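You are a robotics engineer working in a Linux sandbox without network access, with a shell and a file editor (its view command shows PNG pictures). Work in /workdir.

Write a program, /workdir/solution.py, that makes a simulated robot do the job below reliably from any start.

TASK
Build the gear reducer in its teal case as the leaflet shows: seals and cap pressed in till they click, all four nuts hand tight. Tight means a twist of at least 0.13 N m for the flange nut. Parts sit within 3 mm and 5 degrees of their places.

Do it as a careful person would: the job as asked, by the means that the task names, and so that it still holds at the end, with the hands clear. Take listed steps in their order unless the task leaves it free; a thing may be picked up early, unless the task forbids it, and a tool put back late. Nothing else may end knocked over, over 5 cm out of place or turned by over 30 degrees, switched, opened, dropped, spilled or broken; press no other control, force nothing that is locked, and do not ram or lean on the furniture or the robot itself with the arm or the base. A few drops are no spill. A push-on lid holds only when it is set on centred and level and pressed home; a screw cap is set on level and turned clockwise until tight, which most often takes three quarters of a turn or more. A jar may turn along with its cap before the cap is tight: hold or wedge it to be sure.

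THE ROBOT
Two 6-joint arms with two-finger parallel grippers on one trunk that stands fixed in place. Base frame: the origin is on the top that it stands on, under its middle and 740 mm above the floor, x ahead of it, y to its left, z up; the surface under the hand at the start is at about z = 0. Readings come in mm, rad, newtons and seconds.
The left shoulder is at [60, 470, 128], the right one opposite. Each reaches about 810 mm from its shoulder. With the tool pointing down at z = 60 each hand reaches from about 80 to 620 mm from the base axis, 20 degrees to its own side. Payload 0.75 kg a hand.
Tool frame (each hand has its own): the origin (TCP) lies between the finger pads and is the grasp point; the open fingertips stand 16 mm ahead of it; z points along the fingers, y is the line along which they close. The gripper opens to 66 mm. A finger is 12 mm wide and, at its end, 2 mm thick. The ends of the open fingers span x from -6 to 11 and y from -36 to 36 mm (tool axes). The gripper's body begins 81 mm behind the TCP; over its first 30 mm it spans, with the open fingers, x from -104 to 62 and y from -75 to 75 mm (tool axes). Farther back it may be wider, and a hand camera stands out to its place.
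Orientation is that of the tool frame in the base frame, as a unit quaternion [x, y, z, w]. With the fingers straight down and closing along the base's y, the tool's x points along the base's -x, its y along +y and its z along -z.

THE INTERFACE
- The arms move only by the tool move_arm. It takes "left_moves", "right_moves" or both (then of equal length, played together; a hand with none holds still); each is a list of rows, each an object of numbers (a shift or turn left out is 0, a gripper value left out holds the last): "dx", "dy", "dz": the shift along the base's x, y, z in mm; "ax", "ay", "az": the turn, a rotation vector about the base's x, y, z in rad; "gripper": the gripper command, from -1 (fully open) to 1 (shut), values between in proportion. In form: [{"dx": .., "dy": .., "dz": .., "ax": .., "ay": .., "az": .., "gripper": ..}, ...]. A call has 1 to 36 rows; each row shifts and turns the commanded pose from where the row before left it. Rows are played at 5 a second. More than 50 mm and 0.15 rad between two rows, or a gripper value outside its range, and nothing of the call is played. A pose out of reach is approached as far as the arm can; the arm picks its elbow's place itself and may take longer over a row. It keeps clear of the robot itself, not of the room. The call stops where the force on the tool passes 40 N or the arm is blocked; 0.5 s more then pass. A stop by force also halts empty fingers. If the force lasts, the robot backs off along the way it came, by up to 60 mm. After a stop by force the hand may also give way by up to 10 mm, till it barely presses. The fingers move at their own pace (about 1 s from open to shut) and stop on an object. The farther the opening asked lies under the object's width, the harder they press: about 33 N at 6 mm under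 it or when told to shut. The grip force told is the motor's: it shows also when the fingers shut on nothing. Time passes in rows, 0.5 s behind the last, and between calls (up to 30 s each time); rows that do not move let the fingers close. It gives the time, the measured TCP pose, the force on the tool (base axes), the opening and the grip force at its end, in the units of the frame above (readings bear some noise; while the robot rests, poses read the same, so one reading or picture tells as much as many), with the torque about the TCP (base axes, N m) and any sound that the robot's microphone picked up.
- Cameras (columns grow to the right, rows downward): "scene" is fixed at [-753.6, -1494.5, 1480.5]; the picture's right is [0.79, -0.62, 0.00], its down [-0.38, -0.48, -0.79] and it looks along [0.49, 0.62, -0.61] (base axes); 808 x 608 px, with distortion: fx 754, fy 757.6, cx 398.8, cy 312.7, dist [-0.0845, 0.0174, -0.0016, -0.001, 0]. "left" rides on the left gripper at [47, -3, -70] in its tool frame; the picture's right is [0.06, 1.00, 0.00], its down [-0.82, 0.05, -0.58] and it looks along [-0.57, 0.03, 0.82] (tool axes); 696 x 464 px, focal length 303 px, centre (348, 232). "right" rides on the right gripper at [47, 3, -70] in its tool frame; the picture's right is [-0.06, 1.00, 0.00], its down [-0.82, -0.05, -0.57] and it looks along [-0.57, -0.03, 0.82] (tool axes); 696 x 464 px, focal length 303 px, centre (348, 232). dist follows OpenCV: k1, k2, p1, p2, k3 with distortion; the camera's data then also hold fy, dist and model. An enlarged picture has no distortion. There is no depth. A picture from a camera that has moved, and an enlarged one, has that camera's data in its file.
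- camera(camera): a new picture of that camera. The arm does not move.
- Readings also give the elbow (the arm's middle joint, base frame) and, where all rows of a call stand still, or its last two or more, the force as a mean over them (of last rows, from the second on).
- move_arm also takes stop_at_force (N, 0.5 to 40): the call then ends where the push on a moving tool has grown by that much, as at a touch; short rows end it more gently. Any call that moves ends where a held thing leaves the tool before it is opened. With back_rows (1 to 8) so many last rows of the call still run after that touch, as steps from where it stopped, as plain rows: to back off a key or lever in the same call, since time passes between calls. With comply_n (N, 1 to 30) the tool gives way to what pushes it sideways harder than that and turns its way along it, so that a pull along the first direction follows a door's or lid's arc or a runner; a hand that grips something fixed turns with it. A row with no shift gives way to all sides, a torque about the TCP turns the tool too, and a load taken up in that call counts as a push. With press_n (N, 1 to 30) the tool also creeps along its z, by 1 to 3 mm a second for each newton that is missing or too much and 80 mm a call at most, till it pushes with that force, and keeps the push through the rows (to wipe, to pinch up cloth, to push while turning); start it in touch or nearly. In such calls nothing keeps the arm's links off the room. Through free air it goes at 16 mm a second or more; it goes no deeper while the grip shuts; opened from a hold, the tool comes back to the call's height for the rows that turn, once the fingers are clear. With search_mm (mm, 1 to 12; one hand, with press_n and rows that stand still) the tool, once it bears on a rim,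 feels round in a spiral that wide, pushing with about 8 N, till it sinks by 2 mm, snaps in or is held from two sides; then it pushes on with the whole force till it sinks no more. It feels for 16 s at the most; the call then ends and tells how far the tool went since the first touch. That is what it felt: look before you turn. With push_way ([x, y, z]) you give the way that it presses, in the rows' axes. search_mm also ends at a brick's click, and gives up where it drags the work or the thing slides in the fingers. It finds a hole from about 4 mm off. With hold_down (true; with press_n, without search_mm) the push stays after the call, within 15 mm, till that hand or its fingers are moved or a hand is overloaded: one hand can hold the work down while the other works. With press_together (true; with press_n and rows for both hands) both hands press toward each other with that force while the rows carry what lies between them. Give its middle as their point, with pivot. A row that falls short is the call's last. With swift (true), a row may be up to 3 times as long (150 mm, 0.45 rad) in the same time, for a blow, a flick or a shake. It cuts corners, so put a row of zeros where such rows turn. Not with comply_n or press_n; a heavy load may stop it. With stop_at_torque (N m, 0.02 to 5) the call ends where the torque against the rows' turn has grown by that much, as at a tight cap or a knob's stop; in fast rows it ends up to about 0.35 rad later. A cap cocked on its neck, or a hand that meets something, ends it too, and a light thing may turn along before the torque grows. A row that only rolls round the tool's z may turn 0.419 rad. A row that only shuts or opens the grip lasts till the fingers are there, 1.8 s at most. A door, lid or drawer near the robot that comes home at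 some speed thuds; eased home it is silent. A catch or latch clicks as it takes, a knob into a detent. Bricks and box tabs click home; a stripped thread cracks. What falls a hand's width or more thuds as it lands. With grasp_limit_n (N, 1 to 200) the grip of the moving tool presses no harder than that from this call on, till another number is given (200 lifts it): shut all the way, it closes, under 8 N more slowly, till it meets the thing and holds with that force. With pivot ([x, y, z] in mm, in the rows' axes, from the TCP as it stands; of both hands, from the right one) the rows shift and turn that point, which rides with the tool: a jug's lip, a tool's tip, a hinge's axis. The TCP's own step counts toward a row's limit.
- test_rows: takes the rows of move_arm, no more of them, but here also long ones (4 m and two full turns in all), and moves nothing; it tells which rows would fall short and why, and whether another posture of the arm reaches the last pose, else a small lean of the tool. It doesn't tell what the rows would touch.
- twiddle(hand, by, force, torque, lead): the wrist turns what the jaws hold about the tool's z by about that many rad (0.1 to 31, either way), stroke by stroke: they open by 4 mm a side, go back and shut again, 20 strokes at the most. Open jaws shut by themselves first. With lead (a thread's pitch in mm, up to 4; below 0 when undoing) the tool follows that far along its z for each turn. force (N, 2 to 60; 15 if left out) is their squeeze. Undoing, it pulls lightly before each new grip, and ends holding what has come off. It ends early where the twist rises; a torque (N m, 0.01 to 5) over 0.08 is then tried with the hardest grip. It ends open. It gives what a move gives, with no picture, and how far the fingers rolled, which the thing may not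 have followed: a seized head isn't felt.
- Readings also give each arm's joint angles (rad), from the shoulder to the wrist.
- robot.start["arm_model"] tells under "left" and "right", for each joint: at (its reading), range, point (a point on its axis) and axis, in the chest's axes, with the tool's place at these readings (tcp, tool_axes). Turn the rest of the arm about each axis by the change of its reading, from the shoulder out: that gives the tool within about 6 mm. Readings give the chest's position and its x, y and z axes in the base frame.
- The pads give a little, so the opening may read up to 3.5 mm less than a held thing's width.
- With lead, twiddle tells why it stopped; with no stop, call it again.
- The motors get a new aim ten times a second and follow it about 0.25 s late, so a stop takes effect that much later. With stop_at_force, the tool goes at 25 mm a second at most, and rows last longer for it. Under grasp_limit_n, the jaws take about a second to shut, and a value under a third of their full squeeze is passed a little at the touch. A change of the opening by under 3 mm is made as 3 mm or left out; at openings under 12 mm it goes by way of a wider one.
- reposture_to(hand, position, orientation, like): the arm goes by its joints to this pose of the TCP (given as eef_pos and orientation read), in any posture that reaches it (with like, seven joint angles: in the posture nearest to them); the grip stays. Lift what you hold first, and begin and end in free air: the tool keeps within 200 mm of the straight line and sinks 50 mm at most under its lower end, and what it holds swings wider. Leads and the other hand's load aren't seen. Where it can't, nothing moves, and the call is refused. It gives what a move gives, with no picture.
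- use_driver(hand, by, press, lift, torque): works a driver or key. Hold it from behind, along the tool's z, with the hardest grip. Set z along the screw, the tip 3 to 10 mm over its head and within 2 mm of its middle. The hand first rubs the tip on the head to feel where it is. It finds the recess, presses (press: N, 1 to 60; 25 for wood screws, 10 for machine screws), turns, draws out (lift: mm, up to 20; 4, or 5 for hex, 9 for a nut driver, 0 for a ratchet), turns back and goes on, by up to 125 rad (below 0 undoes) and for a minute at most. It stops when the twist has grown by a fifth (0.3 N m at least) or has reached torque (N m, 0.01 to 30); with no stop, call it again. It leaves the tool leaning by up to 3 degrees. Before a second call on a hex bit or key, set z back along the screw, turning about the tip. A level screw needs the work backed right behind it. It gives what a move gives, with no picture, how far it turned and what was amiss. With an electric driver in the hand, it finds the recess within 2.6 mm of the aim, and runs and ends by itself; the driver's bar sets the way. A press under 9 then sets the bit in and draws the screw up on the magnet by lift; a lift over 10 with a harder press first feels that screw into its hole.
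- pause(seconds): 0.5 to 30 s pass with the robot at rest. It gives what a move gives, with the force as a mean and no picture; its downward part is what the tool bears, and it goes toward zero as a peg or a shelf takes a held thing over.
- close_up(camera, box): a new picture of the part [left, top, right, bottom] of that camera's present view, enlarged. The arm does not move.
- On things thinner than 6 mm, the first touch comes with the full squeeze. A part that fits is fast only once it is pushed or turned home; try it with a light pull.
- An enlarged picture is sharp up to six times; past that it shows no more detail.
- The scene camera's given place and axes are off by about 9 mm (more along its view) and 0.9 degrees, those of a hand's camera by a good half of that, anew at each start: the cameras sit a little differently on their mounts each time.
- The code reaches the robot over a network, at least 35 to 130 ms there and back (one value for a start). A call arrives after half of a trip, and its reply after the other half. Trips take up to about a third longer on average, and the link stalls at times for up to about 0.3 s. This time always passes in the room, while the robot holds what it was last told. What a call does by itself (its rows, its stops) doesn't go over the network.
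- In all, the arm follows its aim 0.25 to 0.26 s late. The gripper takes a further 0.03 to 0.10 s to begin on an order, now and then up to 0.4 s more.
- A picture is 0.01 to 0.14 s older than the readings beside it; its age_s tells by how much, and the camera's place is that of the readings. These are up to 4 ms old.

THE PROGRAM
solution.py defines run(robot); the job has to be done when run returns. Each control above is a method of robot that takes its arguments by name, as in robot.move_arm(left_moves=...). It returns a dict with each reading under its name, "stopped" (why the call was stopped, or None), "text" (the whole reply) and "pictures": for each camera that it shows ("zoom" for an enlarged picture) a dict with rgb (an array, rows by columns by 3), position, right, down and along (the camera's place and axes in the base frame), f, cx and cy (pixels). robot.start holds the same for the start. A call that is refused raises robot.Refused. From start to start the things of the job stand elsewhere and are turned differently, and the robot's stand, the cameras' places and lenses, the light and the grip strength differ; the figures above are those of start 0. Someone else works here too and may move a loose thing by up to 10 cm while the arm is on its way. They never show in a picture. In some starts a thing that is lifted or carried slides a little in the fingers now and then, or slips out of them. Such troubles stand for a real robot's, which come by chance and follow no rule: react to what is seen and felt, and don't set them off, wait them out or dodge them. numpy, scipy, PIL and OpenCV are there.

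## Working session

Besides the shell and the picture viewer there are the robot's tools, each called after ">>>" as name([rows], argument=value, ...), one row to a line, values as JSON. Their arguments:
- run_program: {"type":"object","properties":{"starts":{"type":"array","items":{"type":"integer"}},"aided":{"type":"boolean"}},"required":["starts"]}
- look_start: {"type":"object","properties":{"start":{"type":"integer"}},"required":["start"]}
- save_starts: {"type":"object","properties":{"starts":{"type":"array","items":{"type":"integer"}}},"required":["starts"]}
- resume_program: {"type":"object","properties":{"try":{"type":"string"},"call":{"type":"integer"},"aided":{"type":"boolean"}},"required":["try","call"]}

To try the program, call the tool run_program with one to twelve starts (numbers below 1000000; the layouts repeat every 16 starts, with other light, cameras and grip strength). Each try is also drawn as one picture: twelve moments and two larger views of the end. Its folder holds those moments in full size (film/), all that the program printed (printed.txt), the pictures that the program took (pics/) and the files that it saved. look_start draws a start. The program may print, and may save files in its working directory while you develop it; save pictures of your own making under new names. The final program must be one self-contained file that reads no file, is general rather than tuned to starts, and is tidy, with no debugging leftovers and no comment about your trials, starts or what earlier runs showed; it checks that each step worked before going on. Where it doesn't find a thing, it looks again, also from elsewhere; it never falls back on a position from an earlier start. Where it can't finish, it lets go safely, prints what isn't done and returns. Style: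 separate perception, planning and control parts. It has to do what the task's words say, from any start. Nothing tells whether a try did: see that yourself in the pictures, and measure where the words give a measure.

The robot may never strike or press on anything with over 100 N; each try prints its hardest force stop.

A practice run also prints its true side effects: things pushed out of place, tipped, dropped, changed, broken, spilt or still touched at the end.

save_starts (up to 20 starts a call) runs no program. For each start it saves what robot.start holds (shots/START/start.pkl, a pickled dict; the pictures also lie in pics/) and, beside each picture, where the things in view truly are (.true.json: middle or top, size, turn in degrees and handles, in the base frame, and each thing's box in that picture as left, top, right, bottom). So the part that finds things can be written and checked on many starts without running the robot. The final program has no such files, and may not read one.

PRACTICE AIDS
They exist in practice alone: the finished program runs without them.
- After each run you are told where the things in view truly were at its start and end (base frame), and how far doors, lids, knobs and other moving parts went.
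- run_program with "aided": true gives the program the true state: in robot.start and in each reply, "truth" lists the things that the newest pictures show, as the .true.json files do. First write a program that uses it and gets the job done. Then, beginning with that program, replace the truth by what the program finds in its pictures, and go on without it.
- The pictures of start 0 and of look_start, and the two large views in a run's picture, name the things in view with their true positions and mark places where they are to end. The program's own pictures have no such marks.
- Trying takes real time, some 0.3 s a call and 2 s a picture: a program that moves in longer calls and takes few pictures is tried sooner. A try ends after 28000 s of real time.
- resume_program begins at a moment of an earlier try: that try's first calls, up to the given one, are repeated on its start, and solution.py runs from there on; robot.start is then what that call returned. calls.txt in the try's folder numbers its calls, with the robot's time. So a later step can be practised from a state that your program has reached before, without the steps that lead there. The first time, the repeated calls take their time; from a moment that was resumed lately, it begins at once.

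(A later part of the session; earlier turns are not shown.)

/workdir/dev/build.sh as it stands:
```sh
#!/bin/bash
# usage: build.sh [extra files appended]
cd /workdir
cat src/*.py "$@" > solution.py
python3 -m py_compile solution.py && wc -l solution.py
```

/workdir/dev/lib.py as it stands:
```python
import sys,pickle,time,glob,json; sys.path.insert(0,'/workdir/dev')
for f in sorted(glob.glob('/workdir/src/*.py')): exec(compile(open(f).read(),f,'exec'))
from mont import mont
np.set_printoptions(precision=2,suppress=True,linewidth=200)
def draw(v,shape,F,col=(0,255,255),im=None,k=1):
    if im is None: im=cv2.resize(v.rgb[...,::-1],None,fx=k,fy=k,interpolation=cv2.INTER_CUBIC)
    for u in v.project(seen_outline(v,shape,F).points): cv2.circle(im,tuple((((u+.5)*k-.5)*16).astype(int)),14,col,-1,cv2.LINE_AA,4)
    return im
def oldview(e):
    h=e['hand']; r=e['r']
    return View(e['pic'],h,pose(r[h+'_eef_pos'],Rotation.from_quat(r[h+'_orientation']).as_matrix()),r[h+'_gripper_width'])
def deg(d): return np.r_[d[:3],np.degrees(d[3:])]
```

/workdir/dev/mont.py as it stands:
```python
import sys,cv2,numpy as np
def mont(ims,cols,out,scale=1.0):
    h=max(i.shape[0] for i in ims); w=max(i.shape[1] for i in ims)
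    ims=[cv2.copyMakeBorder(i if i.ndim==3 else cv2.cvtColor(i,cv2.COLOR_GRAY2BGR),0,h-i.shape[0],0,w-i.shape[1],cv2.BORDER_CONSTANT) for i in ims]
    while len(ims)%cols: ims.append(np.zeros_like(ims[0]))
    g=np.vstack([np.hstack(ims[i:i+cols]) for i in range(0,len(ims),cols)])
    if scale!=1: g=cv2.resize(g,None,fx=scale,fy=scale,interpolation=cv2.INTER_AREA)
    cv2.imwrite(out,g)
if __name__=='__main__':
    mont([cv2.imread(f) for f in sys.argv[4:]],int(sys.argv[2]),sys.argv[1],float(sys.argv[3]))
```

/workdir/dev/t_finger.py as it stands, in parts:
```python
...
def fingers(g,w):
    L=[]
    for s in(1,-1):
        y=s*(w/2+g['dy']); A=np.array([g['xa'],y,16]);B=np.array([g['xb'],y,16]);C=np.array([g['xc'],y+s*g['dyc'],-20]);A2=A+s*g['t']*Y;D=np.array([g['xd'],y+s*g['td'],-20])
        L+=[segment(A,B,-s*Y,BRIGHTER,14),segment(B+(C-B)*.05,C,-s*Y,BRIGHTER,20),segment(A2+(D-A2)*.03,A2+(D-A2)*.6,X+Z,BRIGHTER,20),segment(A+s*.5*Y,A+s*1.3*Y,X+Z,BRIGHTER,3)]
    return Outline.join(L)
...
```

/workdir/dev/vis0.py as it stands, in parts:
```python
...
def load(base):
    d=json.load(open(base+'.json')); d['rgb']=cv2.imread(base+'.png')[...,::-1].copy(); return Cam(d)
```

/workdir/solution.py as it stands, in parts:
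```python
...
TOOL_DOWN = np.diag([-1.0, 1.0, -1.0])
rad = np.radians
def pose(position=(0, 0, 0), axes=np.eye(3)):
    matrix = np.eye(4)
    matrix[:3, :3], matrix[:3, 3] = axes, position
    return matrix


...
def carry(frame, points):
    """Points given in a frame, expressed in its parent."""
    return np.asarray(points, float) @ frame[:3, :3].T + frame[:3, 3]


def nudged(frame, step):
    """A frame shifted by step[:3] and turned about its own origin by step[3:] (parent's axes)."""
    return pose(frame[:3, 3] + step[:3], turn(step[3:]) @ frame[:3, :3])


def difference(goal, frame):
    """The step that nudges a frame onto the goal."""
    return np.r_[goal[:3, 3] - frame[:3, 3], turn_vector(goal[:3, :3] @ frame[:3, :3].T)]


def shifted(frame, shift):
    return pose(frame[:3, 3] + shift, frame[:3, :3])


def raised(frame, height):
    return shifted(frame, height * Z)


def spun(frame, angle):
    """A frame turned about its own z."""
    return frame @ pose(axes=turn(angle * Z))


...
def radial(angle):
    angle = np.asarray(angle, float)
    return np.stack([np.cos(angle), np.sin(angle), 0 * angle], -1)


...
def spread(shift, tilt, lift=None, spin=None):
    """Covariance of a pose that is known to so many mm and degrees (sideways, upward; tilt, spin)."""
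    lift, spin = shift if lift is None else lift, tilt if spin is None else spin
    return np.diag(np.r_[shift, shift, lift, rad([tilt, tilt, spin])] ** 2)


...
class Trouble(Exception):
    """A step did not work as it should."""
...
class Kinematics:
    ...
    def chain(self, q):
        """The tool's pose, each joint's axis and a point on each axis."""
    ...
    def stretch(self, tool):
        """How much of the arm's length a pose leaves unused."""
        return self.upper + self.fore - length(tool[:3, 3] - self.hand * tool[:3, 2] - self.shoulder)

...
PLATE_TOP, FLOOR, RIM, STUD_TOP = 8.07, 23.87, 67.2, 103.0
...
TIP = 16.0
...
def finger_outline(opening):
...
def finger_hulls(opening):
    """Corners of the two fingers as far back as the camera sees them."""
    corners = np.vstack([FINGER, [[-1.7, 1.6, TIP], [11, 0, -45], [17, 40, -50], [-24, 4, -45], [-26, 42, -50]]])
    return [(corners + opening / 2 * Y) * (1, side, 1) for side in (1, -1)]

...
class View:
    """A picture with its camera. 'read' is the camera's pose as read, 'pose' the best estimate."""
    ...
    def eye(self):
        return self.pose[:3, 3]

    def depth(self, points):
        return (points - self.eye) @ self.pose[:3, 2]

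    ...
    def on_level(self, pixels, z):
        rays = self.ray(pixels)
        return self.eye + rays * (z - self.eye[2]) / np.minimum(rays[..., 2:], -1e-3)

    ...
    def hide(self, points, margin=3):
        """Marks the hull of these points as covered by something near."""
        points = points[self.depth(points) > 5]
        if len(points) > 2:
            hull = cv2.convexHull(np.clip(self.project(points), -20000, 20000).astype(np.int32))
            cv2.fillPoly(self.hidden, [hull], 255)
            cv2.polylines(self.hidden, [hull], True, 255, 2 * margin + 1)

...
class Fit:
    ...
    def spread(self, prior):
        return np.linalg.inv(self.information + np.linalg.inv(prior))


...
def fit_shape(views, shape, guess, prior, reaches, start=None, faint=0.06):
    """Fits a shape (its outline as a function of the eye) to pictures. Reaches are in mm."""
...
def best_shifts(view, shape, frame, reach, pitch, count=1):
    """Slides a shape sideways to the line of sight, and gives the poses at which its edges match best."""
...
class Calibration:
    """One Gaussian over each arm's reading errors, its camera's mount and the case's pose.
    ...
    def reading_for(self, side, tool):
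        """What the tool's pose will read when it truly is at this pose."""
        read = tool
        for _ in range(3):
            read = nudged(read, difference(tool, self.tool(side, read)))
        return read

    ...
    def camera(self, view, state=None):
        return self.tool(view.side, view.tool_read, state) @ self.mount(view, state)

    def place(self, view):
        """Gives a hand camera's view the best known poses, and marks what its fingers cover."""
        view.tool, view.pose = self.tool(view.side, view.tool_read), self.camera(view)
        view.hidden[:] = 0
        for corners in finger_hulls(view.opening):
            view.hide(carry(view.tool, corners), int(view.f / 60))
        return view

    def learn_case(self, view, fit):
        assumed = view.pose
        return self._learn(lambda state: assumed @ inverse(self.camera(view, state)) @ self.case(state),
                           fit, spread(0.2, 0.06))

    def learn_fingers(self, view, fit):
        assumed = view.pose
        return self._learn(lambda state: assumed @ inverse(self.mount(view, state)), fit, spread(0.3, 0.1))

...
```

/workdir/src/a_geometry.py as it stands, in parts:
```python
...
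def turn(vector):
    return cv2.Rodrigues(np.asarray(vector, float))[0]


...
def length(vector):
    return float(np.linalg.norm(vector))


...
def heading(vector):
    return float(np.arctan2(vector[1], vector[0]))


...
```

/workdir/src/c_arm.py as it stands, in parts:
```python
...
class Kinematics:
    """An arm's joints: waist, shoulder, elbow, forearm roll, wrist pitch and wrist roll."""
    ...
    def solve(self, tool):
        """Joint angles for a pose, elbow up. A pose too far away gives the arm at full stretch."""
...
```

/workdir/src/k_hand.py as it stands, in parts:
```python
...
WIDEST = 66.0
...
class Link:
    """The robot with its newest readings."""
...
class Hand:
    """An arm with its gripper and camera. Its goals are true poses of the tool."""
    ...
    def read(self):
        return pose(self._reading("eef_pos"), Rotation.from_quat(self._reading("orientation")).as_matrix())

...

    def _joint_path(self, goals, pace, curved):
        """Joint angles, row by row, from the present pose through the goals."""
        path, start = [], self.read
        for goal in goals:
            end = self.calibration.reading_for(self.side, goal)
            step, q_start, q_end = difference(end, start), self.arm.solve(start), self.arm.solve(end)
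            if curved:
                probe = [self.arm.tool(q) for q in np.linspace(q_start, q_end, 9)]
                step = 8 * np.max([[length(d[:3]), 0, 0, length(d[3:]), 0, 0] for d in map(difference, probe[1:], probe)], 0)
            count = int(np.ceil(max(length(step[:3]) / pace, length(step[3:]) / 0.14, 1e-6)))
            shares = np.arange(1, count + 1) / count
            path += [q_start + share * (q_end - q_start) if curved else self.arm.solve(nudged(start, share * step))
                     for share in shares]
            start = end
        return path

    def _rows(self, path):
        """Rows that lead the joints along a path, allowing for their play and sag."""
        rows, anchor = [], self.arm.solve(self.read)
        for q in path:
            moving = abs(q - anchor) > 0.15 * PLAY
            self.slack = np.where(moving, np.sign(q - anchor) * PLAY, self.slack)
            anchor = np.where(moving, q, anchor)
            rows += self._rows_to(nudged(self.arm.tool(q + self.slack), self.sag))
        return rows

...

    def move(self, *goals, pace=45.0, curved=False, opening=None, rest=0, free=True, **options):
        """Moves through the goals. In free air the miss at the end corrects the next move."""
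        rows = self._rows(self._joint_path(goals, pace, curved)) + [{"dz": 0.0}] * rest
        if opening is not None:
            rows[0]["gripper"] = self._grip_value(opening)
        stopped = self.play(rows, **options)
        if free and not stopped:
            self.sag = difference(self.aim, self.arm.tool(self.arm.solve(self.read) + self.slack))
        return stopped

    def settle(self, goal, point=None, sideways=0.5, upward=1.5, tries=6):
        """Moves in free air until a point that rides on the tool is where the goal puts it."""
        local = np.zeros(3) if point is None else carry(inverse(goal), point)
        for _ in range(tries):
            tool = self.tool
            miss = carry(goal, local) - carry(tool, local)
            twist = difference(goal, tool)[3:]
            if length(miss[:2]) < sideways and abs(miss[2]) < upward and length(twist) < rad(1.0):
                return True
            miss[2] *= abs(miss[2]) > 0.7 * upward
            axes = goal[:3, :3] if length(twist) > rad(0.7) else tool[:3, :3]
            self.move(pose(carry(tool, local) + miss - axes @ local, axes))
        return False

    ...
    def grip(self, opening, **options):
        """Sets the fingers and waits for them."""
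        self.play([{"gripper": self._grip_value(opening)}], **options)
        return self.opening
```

>>> run_program(starts=[1,3], aided=true)

```text
start 1: the program ran to its end; ended at 133 s after 133 calls; force stops 0; side effects: none; picture: runs/009_start1/film.png
truly, at the start (base frame, mm): small ball bearing middle [218.0, -321.0, 6.0], turned -48.0 degrees; small ball bearing middle [91.0, -186.0, 6.0], turned 10.0 degrees; large ball bearing middle [189.0, -414.0, 6.0], turned -106.0 degrees; small ball bearing middle [231.0, 17.0, 6.0], turned -39.0 degrees; small ball bearing middle [77.0, -124.0, 6.0], turned -49.0 degrees; large ball bearing middle [297.0, -187.0, 6.0], turned 86.0 degrees; input pinion shaft middle [577.0, -307.0, 52.0], turned 108.0 degrees; layshaft gear middle [415.0, -478.0, 34.0], turned 163.0 degrees; bronze output wheel middle [181.0, 151.0, 13.0], turned -154.0 degrees; spacer sleeve middle [231.0, -53.0, 8.0], turned -171.0 degrees; green gasket middle [305.0, 344.0, 11.0], turned -90.0 degrees; gear case cover middle [475.0, 251.0, 12.0], turned -90.0 degrees; small oil seal middle [299.0, -252.0, 4.0], turned -109.0 degrees; blind cap middle [393.0, -191.0, 4.0], turned 27.0 degrees; large oil seal middle [417.0, -311.0, 4.0], turned 18.0 degrees; flange nut middle [107.0, 3.0, 6.0], turned 139.0 degrees
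truly, at the end (base frame, mm): small ball bearing middle [218.0, -321.0, 6.0], turned -48.0 degrees; small ball bearing middle [91.0, -186.0, 6.0], turned 10.0 degrees; large ball bearing middle [189.0, -414.0, 6.0], turned -106.0 degrees; small ball bearing middle [231.0, 17.0, 6.0], turned -39.0 degrees; small ball bearing middle [77.0, -124.0, 6.0], turned -49.0 degrees; large ball bearing middle [297.0, -187.0, 6.0], turned 86.0 degrees; hollow output shaft middle [264.0, -429.0, 44.0], turned 69.0 degrees; input pinion shaft middle [577.0, -307.0, 52.0], turned 108.0 degrees; layshaft gear middle [415.0, -478.0, 34.0], turned 163.0 degrees; bronze output wheel middle [181.0, 151.0, 13.0], turned -154.0 degrees; spacer sleeve middle [231.0, -53.0, 8.0], turned -171.0 degrees; green gasket middle [305.0, 344.0, 11.0], turned -90.0 degrees; gear case cover middle [475.0, 251.0, 12.0], turned -90.0 degrees; small oil seal middle [299.0, -252.0, 4.0], turned -109.0 degrees; blind cap middle [393.0, -191.0, 4.0], turned 27.0 degrees; large oil seal middle [417.0, -311.0, 4.0], turned 18.0 degrees

start 3: the program ran to its end; ended at 132 s after 124 calls; force stops 0; side effects: none; picture: runs/009_start3/film.png
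truly, at the start (base frame, mm): small ball bearing middle [328.0, -431.0, 6.0], turned 147.0 degrees; small ball bearing middle [115.0, -114.0, 6.0], turned -51.0 degrees; large ball bearing middle [47.0, -289.0, 6.0], turned 162.0 degrees; small ball bearing middle [517.0, 2.0, 6.0], turned 107.0 degrees; small ball bearing middle [341.0, -357.0, 6.0], turned 142.0 degrees; large ball bearing middle [221.0, -136.0, 6.0], turned -152.0 degrees; hollow output shaft middle [313.0, -121.0, 44.0], turned -135.0 degrees; input pinion shaft middle [250.0, -347.0, 52.0], turned -72.0 degrees; layshaft gear middle [564.0, -378.0, 27.0], turned -90.0 degrees; bronze output wheel middle [173.0, 72.0, 13.0], turned -171.0 degrees; spacer sleeve middle [406.0, -180.0, 8.0], turned 13.0 degrees; green gasket middle [305.0, 344.0, 11.0], turned -90.0 degrees; gear case cover middle [475.0, 251.0, 12.0], turned -90.0 degrees; small oil seal middle [287.0, -207.0, 4.0], turned -83.0 degrees; blind cap middle [507.0, -468.0, 4.0], turned 171.0 degrees; large oil seal middle [409.0, -448.0, 4.0], turned 58.0 degrees
truly, at the end (base frame, mm): small ball bearing middle [328.0, -431.0, 6.0], turned 147.0 degrees; small ball bearing middle [115.0, -114.0, 6.0], turned -51.0 degrees; large ball bearing middle [47.0, -289.0, 6.0], turned 162.0 degrees; small ball bearing middle [517.0, 2.0, 6.0], turned 107.0 degrees; small ball bearing middle [341.0, -357.0, 6.0], turned 142.0 degrees; large ball bearing middle [221.0, -136.0, 6.0], turned -152.0 degrees; hollow output shaft middle [313.0, -121.0, 44.0], turned -135.0 degrees; input pinion shaft middle [250.0, -347.0, 52.0], turned -72.0 degrees; layshaft gear middle [564.0, -378.0, 27.0], turned -90.0 degrees; bronze output wheel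 middle [173.0, 72.0, 13.0], turned -171.0 degrees; spacer sleeve middle [406.0, -180.0, 8.0], turned 13.0 degrees; green gasket middle [305.0, 344.0, 11.0], turned -90.0 degrees; gear case cover middle [475.0, 251.0, 12.0], turned -90.0 degrees; small oil seal middle [287.0, -207.0, 4.0], turned -83.0 degrees; blind cap middle [507.0, -468.0, 4.0], turned 171.0 degrees; large oil seal middle [409.0, -448.0, 4.0], turned 58.0 degrees
```

```bash
cd /workdir; cat > dev/an_settle.py <<'EOF'
exec(open('/workdir/dev/lib.py').read())
np.set_printoptions(precision=1,suppress=True,linewidth=250)
for d in sys.argv[1:]:
    D=pickle.load(open(d+'/log.pkl','rb')); k=Kinematics(D['model']['right'],np.array([0,0,128.])); line=''
    for e in D['log']:
        if e['tag']=='far': print(line); line='%3d '%length(e['goal'][:2,3]-k.shoulder[:2])
        R=turn(heading(e['goal'][:3,3]-k.shoulder)*Z); m=R.T@(e['read']-(e['goal'] if e['tag']=='settle' else e['sub']))[:3,3]
        line+='%s[%.1f %.1f %.1f]'%(e['tag'][0],*m)
    print(line)
EOF
python3 dev/an_settle.py runs/009_start*
```

```text
389 f[0.4 -0.9 -2.6]d[-0.0 2.2 -0.6]s[-0.7 -0.2 -1.0]s[-0.9 0.2 -1.5]s[0.8 -1.6 -1.3]s[-0.3 -0.0 1.5]i[-2.2 -0.2 0.5]u[1.3 -0.6 -0.1]u[1.4 1.0 -1.7]
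530 f[0.5 -1.4 -1.9]d[-0.3 0.2 -6.2]s[-0.5 0.6 0.0]s[-0.5 -1.6 0.0]s[-1.0 0.5 0.0]s[0.5 0.2 4.0]s[0.4 -0.3 -3.4]s[-0.2 2.1 3.7]s[0.9 -0.2 -2.7]i[-1.6 -0.9 -2.7]u[0.3 0.5 5.4]u[2.7 0.5 0.0]
535 f[-1.0 -0.1 -0.1]d[-2.8 -0.5 -4.8]s[-1.2 0.1 -0.4]s[1.3 0.2 5.6]s[-0.4 0.5 2.4]s[0.2 -0.3 -2.1]s[1.7 -0.3 1.4]s[0.6 1.1 -4.0]s[0.1 -0.3 -1.7]i[-0.6 -1.4 -1.3]u[-0.2 1.1 1.3]u[0.4 -0.2 2.7]
337 f[1.9 2.0 9.2]d[-4.1 -2.0 1.4]s[-0.7 -1.2 -1.1]s[0.0 1.5 -1.4]s[0.4 -0.0 -1.4]i[0.1 0.6 0.6]u[0.5 -1.1 -1.6]u[2.2 -0.7 0.9]
449 f[1.9 1.6 -2.8]d[1.0 -0.9 -1.1]s[-1.2 0.4 -1.4]s[-0.6 0.3 1.2]s[0.4 0.1 1.3]i[-2.8 -0.2 -0.3]u[-1.1 0.1 -2.7]u[4.5 0.7 1.0]
357 f[-2.4 -1.5 6.3]d[-0.3 -2.4 1.4]s[0.4 -0.5 -0.9]s[0.7 0.7 -1.7]s[-0.4 0.5 0.0]s[-0.3 0.3 0.4]i[0.5 1.4 0.0]u[0.9 -0.2 -1.5]u[0.5 -0.7 0.4]
414 f[-3.5 -1.6 -1.5]d[1.7 0.2 2.0]s[-0.6 0.9 -3.0]s[0.3 -0.7 -0.5]s[0.1 -0.3 -0.4]i[1.5 1.5 2.3]u[0.1 0.2 -2.5]u[-0.2 -1.6 -2.1]
473 f[-1.9 0.7 1.7]d[-0.3 2.8 0.3]s[-0.2 -1.0 -0.7]s[0.1 -0.8 -3.2]s[1.3 1.1 1.5]s[1.4 0.5 0.8]s[0.1 -0.6 -1.5]s[-0.1 -0.3 -0.7]i[0.1 -0.3 2.1]u[-0.2 0.9 -3.3]u[0.8 -2.6 3.1]
488 f[-1.1 -0.5 0.7]d[-1.6 1.5 -0.0]s[1.1 -0.2 0.9]s[0.1 -1.1 -2.9]s[-0.7 1.9 -0.7]s[0.1 -2.4 2.7]s[-0.4 -0.3 -2.1]s[-0.5 0.9 1.3]s[1.5 -0.9 2.1]i[-1.3 0.9 -2.2]u[0.4 -0.9 -0.1]u[0.4 0.8 -2.6]
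525 f[-0.5 0.8 4.3]d[-0.8 1.0 -7.4]s[0.3 0.0 0.4]i[1.3 -1.0 2.5]u[-0.0 0.8 1.8]u[2.2 -1.2 3.1]
400 f[-1.4 -3.0 2.8]d[-3.0 1.9 1.1]s[-1.5 0.2 -0.3]s[1.3 0.3 -1.4]s[0.7 -0.1 -1.3]s[-0.4 -0.3 -1.2]s[1.2 0.6 1.3]s[0.7 -0.1 -0.7]s[0.2 -0.3 -1.5]i[-1.5 1.1 -1.1]u[1.0 0.4 0.7]u[2.2 1.1 0.7]
525 f[-1.3 -0.2 0.7]d[0.3 -0.6 -6.3]s[-0.1 -0.7 -0.2]s[-0.1 -0.5 -0.1]i[-0.4 1.4 -0.8]u[1.1 -0.2 -1.0]u[-1.0 -0.6 7.4]
513 f[2.6 -0.9 -6.2]d[-1.9 1.6 -0.4]s[-1.0 0.0 3.4]s[-0.9 -0.4 -0.3]s[1.2 0.0 2.0]s[1.2 0.6 -5.2]s[-0.1 -1.3 -1.5]s[0.3 0.2 1.6]s[0.1 1.4 -0.5]i[-0.9 -0.6 0.2]u[-0.1 0.0 0.0]u[4.2 -0.5 7.8]
342 f[-1.5 -0.5 3.5]d[-3.3 3.0 -0.0]s[-0.1 0.4 -0.5]i[0.2 -0.8 0.5]u[-0.1 -0.1 -0.8]u[1.2 -0.2 -0.8]

389 f[-2.2 -0.1 -1.6]d[-0.4 1.0 0.3]s[-0.3 -0.8 -1.0]s[1.2 0.2 -0.6]s[0.2 1.7 -1.6]s[-0.7 -0.1 0.6]s[0.1 -0.5 0.9]i[-0.6 -0.5 -0.1]u[0.7 0.2 -2.7]u[1.4 -0.7 -0.8]
530 f[1.1 -0.1 -0.9]d[-0.1 1.4 -9.1]s[-0.4 -0.6 -0.3]s[-0.1 -0.6 0.1]s[-0.6 -0.6 0.6]s[-0.3 0.7 0.5]s[0.2 -0.9 1.9]s[-0.6 0.4 5.9]s[-0.2 0.4 0.3]i[0.1 0.6 0.8]u[0.1 -0.0 0.4]u[2.4 -0.6 -1.5]
535 f[-0.7 1.0 1.5]d[-0.2 0.1 -8.6]i[-1.2 -2.1 -1.4]u[-0.3 2.3 3.5]u[1.1 -1.5 6.4]
337 f[1.3 -0.2 5.7]d[-3.3 0.1 1.5]s[-0.4 0.7 -0.5]s[0.6 -1.0 -1.9]s[-0.1 -0.0 -0.5]i[0.2 1.6 1.5]u[-0.2 -0.6 -2.8]u[0.6 0.5 0.2]
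449 f[-1.4 0.6 -0.3]d[0.3 -0.6 -0.1]s[-0.1 -0.7 -0.7]s[0.0 -0.2 -1.2]i[-0.0 0.3 0.9]u[1.0 -0.5 -2.3]u[1.8 0.1 -3.2]
357 f[-0.5 -0.8 5.8]d[-1.1 0.2 2.7]s[0.1 -0.5 0.2]s[-0.5 -0.1 -1.2]i[-0.6 -0.0 -0.3]u[0.6 1.2 -1.9]u[0.5 -1.6 -0.1]
414 f[0.4 1.2 1.2]d[0.0 1.0 -0.9]s[-0.5 -0.5 -0.0]s[-0.5 -0.6 -0.1]s[-0.3 -0.1 -0.0]i[0.8 -0.1 1.9]u[0.4 -0.3 -4.1]u[1.2 0.3 -0.1]
473 f[-0.8 0.8 2.0]d[-1.2 -0.8 1.0]s[-0.1 1.1 -1.1]s[-0.2 0.0 -1.7]s[0.6 -0.0 -0.0]s[0.3 -1.0 -0.5]s[0.0 0.9 -0.5]s[-0.3 -1.0 -1.3]s[0.6 -0.4 -1.7]i[-0.6 0.0 0.6]u[1.0 0.1 -1.2]u[0.9 0.7 1.4]
488 f[-0.5 -1.0 2.8]d[0.3 -0.8 -1.4]s[-0.8 -0.4 -3.0]s[-0.2 0.7 1.5]s[0.1 0.1 1.5]i[-0.8 -0.1 -0.2]u[1.7 0.8 0.9]u[0.8 0.1 -1.0]
525 f[-0.7 -2.1 -0.7]d[1.0 2.0 -7.2]s[-0.5 -0.3 0.9]s[-0.4 -0.1 1.3]i[-0.9 0.1 -3.8]u[0.0 -0.2 6.3]u[1.6 0.0 4.4]
400 f[2.0 0.8 2.0]d[-3.7 -1.3 4.2]s[-0.7 0.4 -0.6]s[-0.2 -0.2 -1.1]i[-0.1 1.3 0.1]u[-0.0 -1.2 -3.6]u[1.1 0.8 -0.8]
525 f[1.5 -1.3 0.2]d[-0.4 0.1 -9.5]s[-1.0 0.1 0.6]s[-0.9 0.2 0.9]s[0.5 0.1 4.5]s[-0.4 0.2 -1.3]i[-0.9 0.5 1.6]u[0.0 0.1 4.1]u[1.4 0.4 0.4]
513 f[2.7 -0.6 -8.0]d[-1.1 0.8 0.9]s[-1.0 -0.3 0.7]s[-0.5 1.3 5.2]s[-0.5 -0.9 0.1]s[-0.6 0.3 -0.7]s[0.5 -0.9 1.2]s[0.0 0.1 1.5]s[0.2 -0.4 -0.1]i[-0.4 0.5 -0.3]u[-0.3 0.1 -0.1]u[1.6 0.2 -0.5]
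342 f[-0.1 -0.4 3.9]d[-1.5 0.5 1.6]s[-1.0 0.2 -0.1]s[1.1 0.0 -0.8]s[0.6 -0.5 -1.6]s[-0.7 0.7 -0.1]s[-0.6 -0.0 0.1]s[-0.4 -0.2 0.2]i[0.3 -0.9 1.1]u[0.3 2.2 -2.4]u[1.5 -2.0 -0.5]
```

```bash
cd /workdir; ls src dev runs; cat > dev/an_play2.py <<'EOF'
exec(open('/workdir/dev/lib.py').read())
np.set_printoptions(precision=1,suppress=True,linewidth=250)
for d in sys.argv[1:]:
    D=pickle.load(open(d+'/log.pkl','rb')); k=Kinematics(D['model']['right'],np.array([0,0,128.]))
    L=D['log']; q=np.array([k.solve(e['read']) for e in L]); qa=np.array([k.solve(e['aim']) for e in L]); E=(qa-q)[1:]*1000; dq=np.diff(q,axis=0)*1000
    S=np.array([np.sign(e['slack']) for e in L])[1:]; rho=np.array([length(e['read'][:2,3]-k.shoulder[:2]) for e in L])[1:]; q=q[1:]
    tags=np.array([e['tag'] for e in L])[1:]
    for name,sel in (('small',(tags=='settle')|(tags=='ins')),('long',(tags=='down')|(tags=='far'))):
      for j in range(6):
        ok=sel&(abs(dq[:,j])>2)
        A=np.c_[np.ones(len(E)),(rho-450)/100,np.sign(dq[:,j]),np.sign(dq[:,j])*(rho-450)/100][ok]
        x=np.linalg.lstsq(A,E[ok,j],rcond=None)[0]; print(name,j,ok.sum(),x,round(np.std(E[ok,j]-A@x),1))
EOF
python3 dev/an_play2.py runs/009_start*
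```

```text
dev:
__pycache__
an_play.py
an_settle.py
build.sh
cal1.pkl
cal3.pkl
cal6.pkl
case_g.pkl
casefit.py
err1.pkl
err1.py
err2.py
err3.pkl
err4.py
exp_play.py
exp_settle.py
lib.py
mont.py
showlog.py
t_cal.py
t_case.py
t_finger.py
vis0.py
xlib.py

runs:
002_start1
003_start1
004_start1
004_start2
004_start5
004_start6
005_start1
006_start1
007_start1
007_start3
007_start6
008_start1
008_start3
009_start1
009_start3

src:
a_geometry.py
b_edges.py
c_arm.py
d_shapes.py
e_vision.py
f_calibration.py
k_hand.py
small 0 44 [-2.2  1.1  3.9 -1.2] 4.1
small 1 38 [-3.  -6.1 11.8 -1.8] 12.0
small 2 59 [-14.9  -4.7   7.1  -2.6] 8.5
small 3 27 [ 3.8  0.   1.7 -0.3] 7.6
small 4 63 [ 4.1  4.3  2.2 -1.8] 6.2
small 5 53 [-0.3  1.   2.8 -1.4] 5.8
long 0 24 [-1.4  0.3  5.7  0.6] 4.3
long 1 26 [-1.5 -0.6 16.6  1.8] 10.5
long 2 27 [-16.1 -17.7   8.5   4.2] 14.1
long 3 24 [ 3.  -0.1  2.5 -0.9] 7.9
long 4 27 [ 4.2 12.7  3.   3. ] 7.8
long 5 24 [ 0.   0.1  5.1 -2.7] 5.5
small 0 37 [-3.1  2.9  2.9 -0.2] 3.5
small 1 28 [-1.9 -3.8 16.8  2. ] 7.9
small 2 51 [-14.7 -10.1   8.3   1.1] 5.1
small 3 28 [ 1.3 -2.6  2.1 -1.2] 8.0
small 4 46 [4.3 8.8 3.6 1.2] 5.1
small 5 37 [-3.7  3.1  2.9  0.7] 5.7
long 0 24 [-2.7  1.6  4.7  1.7] 4.7
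long 1 25 [-6.2 -7.6 19.5  4.2] 9.2
long 2 27 [-9.1 -4.6 10.  -1.4] 9.8
long 3 23 [ 2.   1.   1.9 -0.8] 10.0
long 4 26 [0.9 6.4 4.1 1.4] 7.1
long 5 23 [-2.9  2.9  2.6  0.7] 5.7
```

```bash
cd /workdir; python3 - <<'EOF'
exec(open('/workdir/dev/lib.py').read())
ims=[]
for st in(1,3,6):
    for e in pickle.load(open(f'runs/007_start{st}/log.pkl','rb'))['log']:
        if e['tag']=='gripper': ims.append(np.clip((e['pic']['rgb'][...,::-1]/255.)**.55*255,0,255).astype(np.uint8))
mont(ims,3,'pics/a.png',.8)
EOF
```

```text
(no output)
```

View /workdir/pics/a.png

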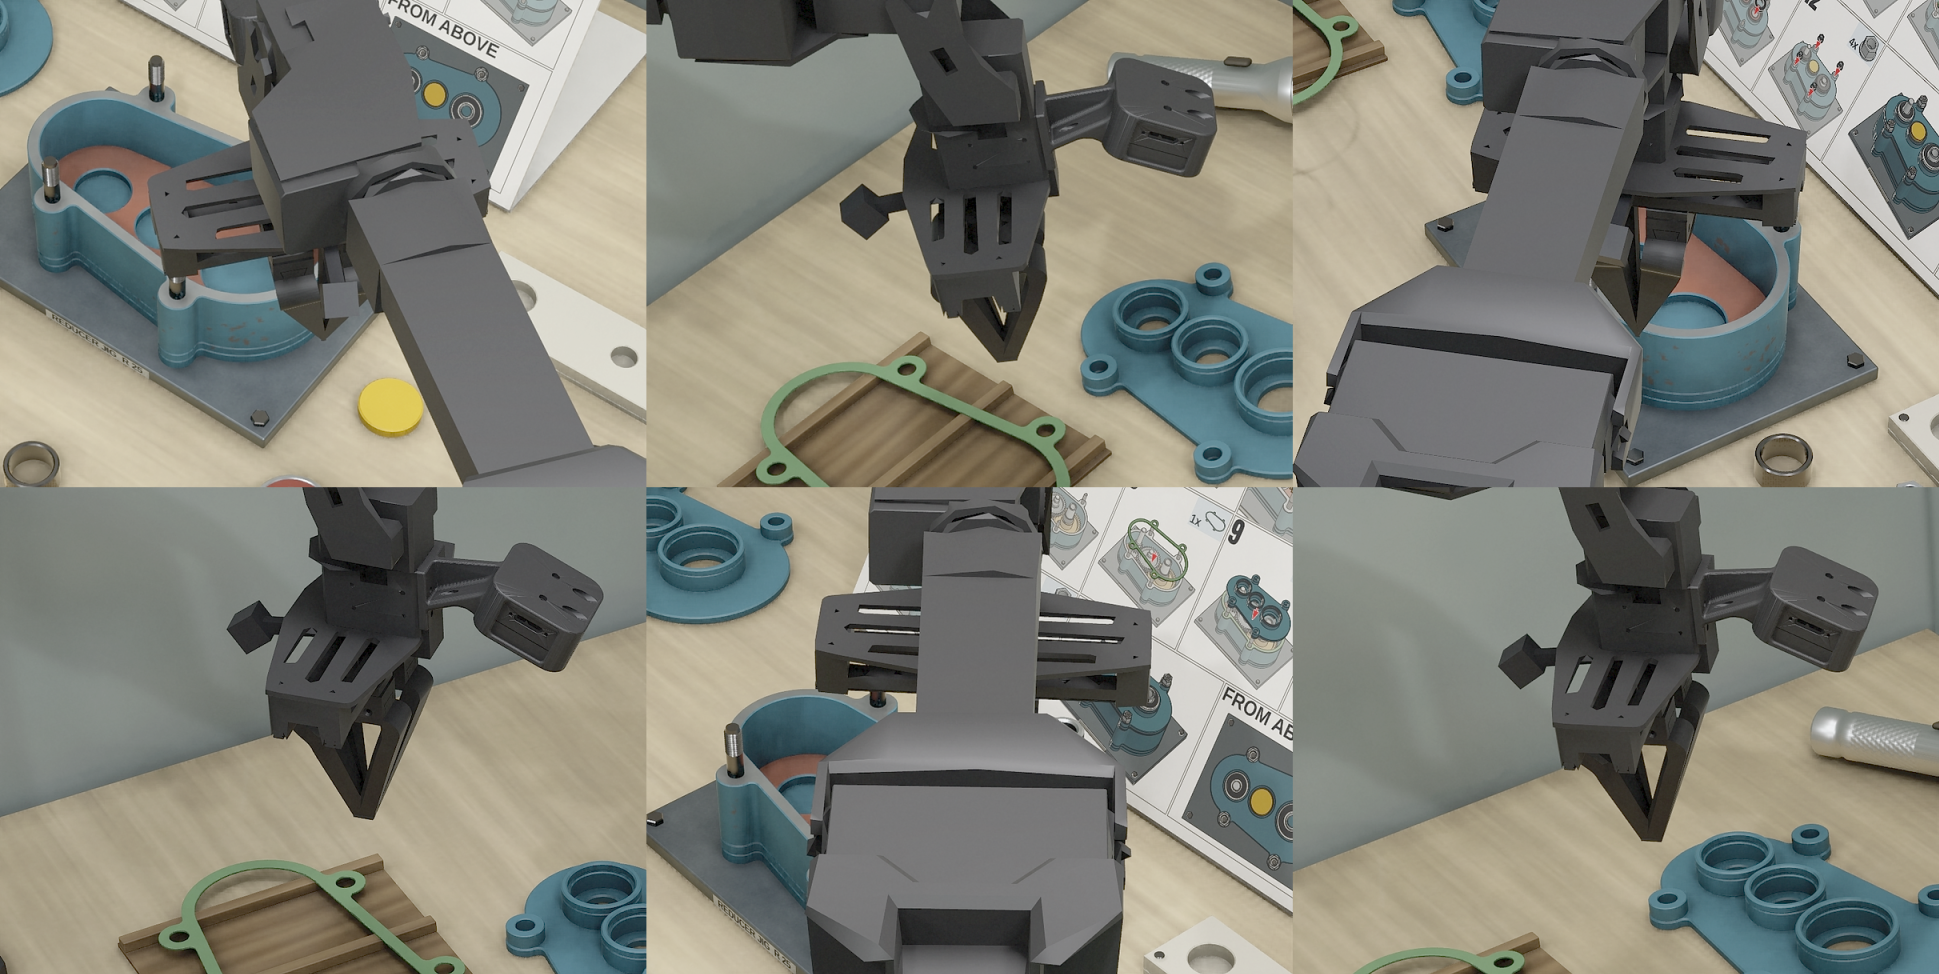

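```bash
cd /workdir
cat > src/h_plan.py <<'EOF'

# ======================================================================================
# PLANNING: tool poses and reach
# ======================================================================================

SIDES = {"left": 1, "right": -1}


def tool_axes(facing, lean=0.0):
    """A tool that points down, its camera looking towards 'facing' and its tip leaning that way."""
    return turn(facing * Z) @ turn(-lean * Y) @ TOOL_DOWN


def reachable(arm, tool, spare=20.0):
    """Whether an arm takes a pose with length to spare, inside its ranges and with its elbow in."""
    if arm.stretch(tool) < spare:
        return False
    q = arm.solve(tool)
    if (q < arm.low + 0.15).any() or (q > arm.high - 0.15).any() or abs(q[3]) > 1.2 or q[4] < 0.25:
        return False
    return abs(arm.chain(q)[2][2, 1]) < abs(arm.shoulder[1]) + 30


def within_reach(arm, tool, spare=14.0):
    """The same TCP, with the wrist swung towards the shoulder as far as the reach asks."""
    axis = np.cross(radial(heading(tool[:3, 3] - arm.shoulder)), Z)
    for _ in range(25):
        if arm.stretch(tool) >= spare:
            break
        tool = nudged(tool, np.r_[0, 0, 0, rad(2) * axis])
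    return tool


def viewpoint(hand, target, distance, swing=0.0, lean=0.0):
    """A tool pose from which the camera sees a target clear of the fingers."""
    mount = hand.calibration.mount(hand.camera)
    local = mount[:3, 3] + distance * np.array([-np.sin(rad(17)), 0, np.cos(rad(17))])
    outward = heading(target - hand.arm.shoulder)
    axes = tool_axes(outward + swing, lean)
    for _ in range(30):
        if hand.arm.stretch(pose(target - axes @ local, axes)) >= 20:
            break
        axes = turn(rad(2) * np.cross(radial(outward), Z)) @ axes
    return pose(target - axes @ local, axes)
EOF
python3 - <<'EOF'
p='/workdir/src/k_hand.py'; s=open(p).read()
a=s.index('    def _joint_path'); b=s.index('    def _rows(self')
s=s[:a]+'''    def _joint_path(self, goals, pace):
        """Joint angles, row by row, along straight legs. A wide turn follows the joints' own way."""
        path, start = [], self.read
        for goal in goals:
            end = self.calibration.reading_for(self.side, goal)
            q_start, q_end = self.arm.solve(start), self.arm.solve(end)
            step, roll = difference(end, start), abs(q_end - q_start)[5]
            count = int(np.ceil(max(length(step[:3]) / pace, max(length(step[3:]), roll) / 0.135, 1e-6)))
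            for share in np.arange(1, count + 1) / count:
                tool = nudged(start, share * step)
                if max(length(step[3:]), roll) > 0.6:
                    tool[:3, :3] = self.arm.tool(q_start + share * (q_end - q_start))[:3, :3]
                path.append(self.arm.solve(within_reach(self.arm, tool, 5)))
            start = end
        return path

'''+s[b:]
s=s.replace('pace=45.0, curved=False, ','pace=45.0, ').replace('self._joint_path(goals, pace, curved)','self._joint_path(goals, pace)')
s=s.replace('''    def settle(self, goal, point=None, sideways=0.5, upward=1.5, tries=6):''','''    def travel(self, goal, level, **options):
        """Goes up to a level, across and down to the goal."""
        ends = [within_reach(self.arm, raised(end, level - end[2, 3])) for end in (self.tool, goal) if end[2, 3] < level - 5]
        if self.move(*ends, goal, **options):
            raise Trouble(f"the {self.side} arm was stopped on its way")

    def settle(self, goal, point=None, sideways=0.8, upward=1.5, tries=4):''')
open(p,'w').write(s)
EOF
cat > src/g_scene.py <<'EOF'

# ======================================================================================
# PERCEPTION: colours and the case
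# ======================================================================================

TABLE_TINT = np.float32([0.13, 0.33])


def tints(view):
    """A view's cues with the table's brightness taken as 0 and the colour cast taken out."""
    sample = view.cues[::4, ::4][view.hidden[::4, ::4] == 0]
    table = TABLE_TINT
    for width in (0.2, 0.1, 0.07):
        near = sample[(abs(sample[:, 1:] - table) < width).all(1) & (sample[:, 0] > 4.0)]
        if len(near) < 50:
            return view.cues - np.float32([4.9, 0, 0])
        table = np.median(near[:, 1:], axis=0)
    return view.cues - np.float32(np.r_[np.median(near[:, 0]), table - TABLE_TINT])


def blobs(mask):
    """The pixels of each connected patch of a mask, the largest first."""
    count, labels, stats, _ = cv2.connectedComponentsWithStats(mask.astype(np.uint8))
    order = 1 + np.argsort(-stats[1:, cv2.CC_STAT_AREA])
    return [np.argwhere(labels == label)[:, ::-1].astype(float) for label in order[:30]]


def spot_case(views):
    """Roughly where the case stands: its floor is the largest reddish patch."""
    best, best_area = None, 1500.0
    for view in views:
        tint = tints(view)
        for pixels in blobs((tint[..., 1] > 0.42) & (tint[..., 2] < 0.45) & (view.hidden == 0))[:1]:
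            points = view.on_level(pixels, FLOOR)
            area = (view.depth(points) ** 3).sum() / view.f ** 2 / (view.eye[2] - FLOOR)
            if area > best_area:
                best, best_area = points.mean(0) * (1, 1, 0), area
    return best


def search_case(view, rough, spins, reach):
    """Fits the empty case in a view whose camera may be some degrees off."""
    starts = []
    for spin in spins:
        frame = best_shifts(view, empty_case, spun(rough, spin), reach, 3)[0]
        starts.append(fit_shape(view, empty_case, frame, spread(10, 3, spin=8), [7, 6, 4, 3]))
    frame = max(starts, key=lambda fit: fit.matched).pose
    tilts = [nudged(frame, np.r_[0, 0, 0, tilt]) for tilt in 0.06 * np.array([0 * X, X, -X, Y, -Y])]
    fits = [fit_shape(view, empty_case, best_shifts(view, empty_case, tilted, 8, 2)[0], spread(10, 3), [5, 4, 3, 2, 1.5, 1, 1])
            for tilted in tilts]
    return max(fits, key=lambda fit: fit.matched)


def fit_fingers(view, reach):
    """Finds the hand's own fingers in its picture, as a pose of the tool."""
    def shape(_eye):
        return finger_outline(view.opening)

    view.hidden[:] = 0
    starts = [view.tool]
    if reach:
        starts = [best_shifts(view, shape, shifted(view.tool, depth * view.pose[:3, 2]), reach, 1)[0] for depth in (-8, 0, 8)]
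    fits = [fit_shape(view, shape, start, spread(6, 0.4), [4, 3, 2, 1, 0.5, 0.5], faint=0.15) for start in starts]
    return max(fits, key=lambda fit: fit.matched)
EOF
cat > src/l_cell.py <<'EOF'

# ======================================================================================
# CONTROL: looking round and calibrating
# ======================================================================================

CLEAR_LEVEL = 165.0


class Cell:
    """The two hands and what is known of their surroundings."""

    def __init__(self, robot):
        self.link = Link(robot)
        chest = np.array(robot.start["chest position"])
        self.calibration = Calibration({side: Kinematics(robot.start["arm_model"][side], chest) for side in SIDES})
        self.hands = {side: Hand(self.link, side, self.calibration) for side in SIDES}

    @property
    def case(self):
        return self.calibration.case()

    def park(self, hand):
        """Takes a hand to its own side, out of the other one's way."""
        goal = pose([330, hand.arm.shoulder[1] * 0.88, 260], tool_axes(0))
        if length(difference(goal, hand.tool)[:3]) > 30:
            hand.travel(goal, CLEAR_LEVEL + 30)

    def take(self, side):
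        """Gives one hand the bench."""
        self.park(self.hands["left" if side == "right" else "right"])
        return self.hands[side]

    def calibrate_fingers(self, hand):
        for index, opening in enumerate((WIDEST, 48, 32)):
            hand.grip(opening)
            view = hand.look(carry(hand.tool, [[20, -48, TIP], [-30, 48, 0]]))
            fit = fit_fingers(view, 0 if index else 14)
            if fit.share < 0.5 or not self.calibration.learn_fingers(view, fit):
                raise Trouble(f"the {hand.side} camera does not show its fingers as expected")

    def sweep(self, hand):
        """Pictures of one half of the bench from high up."""
        views = []
        y = hand.arm.shoulder[1] * (0.4 if hand.side == "left" else 0.6)
        for x, lean in ((400, 0.3), (370, 0.0), (230, -0.05), (110, -0.1)):
            hand.travel(within_reach(hand.arm, pose([x, y, 300], tool_axes(0, lean))), CLEAR_LEVEL, opening=WIDEST)
            views.append(hand.look())
        return views

    def calibrate_arm(self, hand, spins):
        """Looks at the empty case in several postures and learns the arm's errors from it."""
        learned = 0
        postures = [(250, 0, 0), (235, -0.9, 0.1), (250, -0.4, 0.45), (235, 0.9, 0.1), (300, 0.4, -0.15), (225, 0, 0.2)]
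        for distance, swing, lean in postures:
            hand.travel(viewpoint(hand, carry(self.case, [0, -12, 40]), distance, swing, lean), CLEAR_LEVEL - 25)
            view = hand.look()
            if learned:
                start = best_shifts(view, empty_case, self.case, 8, 2)[0]
                fit = fit_shape(view, empty_case, start, spread(10, 3), [4, 3, 2, 1.5, 1, 1])
            else:
                fit = search_case(view, self.case, spins, 60 if len(spins) > 1 else 36)
                if len(spins) > 1 and fit.share > 0.42:
                    self.calibration.rough_case = pose(self.case[:3, 3], turn(heading(fit.pose[:3, 0]) * Z))
            learned += fit.share > 0.42 and self.calibration.learn_case(view, fit)
            note("case", hand.side, round(fit.share, 2), learned)
        if learned < 3:
            raise Trouble(f"the {hand.side} camera does not find the case")

    def look_round(self):
        """Calibrates both arms and gives pictures of the whole bench."""
        views = []
        for side in SIDES:
            hand = self.take(side)
            views += self.sweep(hand)
            self.calibrate_fingers(hand)
        rough = spot_case([self.calibration.place(view) for view in views])
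        if rough is None:
            raise Trouble("the case is not in sight")
        self.calibration.rough_case = pose(rough)
        for side, spins in (("right", np.arange(0, 2 * np.pi, rad(15))), ("left", [0.0])):
            hand = self.take(side)
            hand.grip(WIDEST)
            self.calibrate_arm(hand, spins)
        return [self.calibration.place(view) for view in views]
EOF
cat > dev/devtools.py <<'EOF'

# ---- development only
import pickle, time, sys, traceback
np.set_printoptions(precision=2, suppress=True, linewidth=200)
DEV = dict(pics=0, tag='', cell=None, calls=0, t0=time.time())
def note(*words):
    cell = DEV['cell']
    with open('notes.txt', 'a') as f:
        print('%5.0f %4.0f c%d p%d' % (time.time() - DEV['t0'], cell.link.readings['clock'] if cell else 0, DEV['calls'], DEV['pics']), *words, file=f)
def deg(d): return np.r_[d[:3], np.degrees(d[3:])]
def thin(view):
    return dict(jpg=cv2.imencode('.png', view.rgb)[1], f=view.f, centre=view.centre, read=view.read, pose=view.pose, side=view.side, tool_read=view.tool_read, tool=view.tool, opening=view.opening)
_look, _call, _picture, _init = Hand.look, Link.call, Link.picture, Cell.__init__
def look(self, *a, **k):
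    view = _look(self, *a, **k); view.number = DEV['pics']
    with open('views.pkl', 'ab') as f:
        pickle.dump(dict(thin(view), n=DEV['pics'], tag=DEV['tag'], case=self.calibration.case(), state=self.calibration.state, truth=DEV.get('truth')), f)
    return view
def call(self, name, **k):
    r = _call(self, name, **k); DEV['calls'] += 1
    with open('replies.txt', 'a') as f:
        print(DEV['calls'], name, {a: (len(b) if 'moves' in a else b) for a, b in k.items()}, '\n', r['text'], file=f)
    return r
def picture(self, camera, box=None):
    reply = self.robot.camera(camera=camera) if box is None else self.robot.close_up(camera=camera, box=box)
    DEV['calls'] += 1; DEV['pics'] += 1; DEV['truth'] = reply.get('truth')
    return reply["pictures"][camera if box is None else "zoom"]
def init(self, robot):
    _init(self, robot); DEV['cell'] = self
Hand.look, Link.call, Link.picture, Cell.__init__ = look, call, picture, init
EOF
cat > dev/exp_parts.py <<'EOF'

def run(robot):
    cell=Cell(robot); DEV['tag']='round'
    views=cell.look_round(); C=cell.calibration
    pickle.dump((C.state,C.covariance,C.rough_case),open('cal.pkl','wb'))
    note(cell.case)
    T={}
    for e in load_all():
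        for t in e['truth'] or []: T[(t['name'],tuple(t['centre']))]=t
    done=set()
    for side in('left','right'):
        hand=cell.take(side)
        for (name,c),t in T.items():
            c=np.array(c)
            if (c[1]>0)!=(side=='left') or (name in done and 'nut' not in name) or not any(k in name for k in('nut','shaft','wheel','cover','gasket')) or (c[0]>490 and abs(c[1])<200): continue
            done.add(name); S=max(t['size'])*.6+12; big=S>100
            for swing,lean in ([(-1.3,.5),(0,.6),(1.3,.5),(0,-.2),(2.6,.3)] if 'shaft' in name else [(0,-.25),(.5,.5)]):
                G=viewpoint(hand,c,330 if big else 230 if 'shaft' in name else 200,swing,lean)
                if not reachable(hand.arm,G,10) or G[2,3]<(140 if 'shaft' not in name else 140 if c[0]>350 else 130): 
                    G=viewpoint(hand,c,330 if big else 290,swing,lean)
                    if not reachable(hand.arm,G,10) or G[2,3]<135 or (G[0,3]>500 and abs(G[1,3])<330): continue
                hand.travel(G,165); DEV['tag']=name; hand.look(c+S*np.r_[np.eye(3),-np.eye(3)])
def load_all():
    with open('views.pkl','rb') as f:
        while True:
            try: yield pickle.load(f)
            except EOFError: return
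EOF
cat >> dev/lib.py <<'EOF'
def note(*a): print(*a)
def load_views(d,sel=None):
    out=[]
    with open(f'/workdir/runs/{d}/views.pkl','rb') as f:
        while True:
            try: e=pickle.load(f)
            except EOFError: break
            if sel and not sel(e): continue
            R=e['read']; v=View(dict(rgb=cv2.imdecode(e['jpg'],1),f=e['f'],cx=e['centre'][0],cy=e['centre'][1],position=R[:3,3],right=R[:3,0],down=R[:3,1],along=R[:3,2]),e['side'],e['tool_read'],e['opening'])
            v.pose,v.tool,v.e=e['pose'],e['tool'],e
            for c in finger_hulls(v.opening): v.hide(carry(v.tool,c),int(v.f/60))
            out.append(v)
    return out
def load_cal(d):
    s=pickle.load(open('/workdir/shots/0/start.pkl','rb'))
    C=Calibration({h:Kinematics(s['arm_model'][h],np.array([0,0,128.])) for h in SIDES}); C.state,C.covariance,C.rough_case=pickle.load(open(f'/workdir/runs/{d}/cal.pkl','rb')); return C
def label(im,t):
    im=np.ascontiguousarray(im); cv2.putText(im,str(t),(5,20),0,.7,(255,0,255),2); return im
EOF
cat > dev/show.py <<'EOF'
exec(open('/workdir/dev/lib.py').read())
import re
d,pat,cols=sys.argv[1],sys.argv[2],int(sys.argv[3])
ims=[label(v.rgb[...,::-1],f"{v.e['n']} {v.e['tag']}") for v in load_views(d,lambda e:re.fullmatch(pat,str(e['n'])) or re.fullmatch(pat,e['tag']))]
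mont(ims,cols,'/workdir/pics/a.png',float(sys.argv[4]) if len(sys.argv)>4 else 1); print(len(ims))
EOF
dev/build.sh dev/devtools.py dev/exp_parts.py
```

```text
998 solution.py
```

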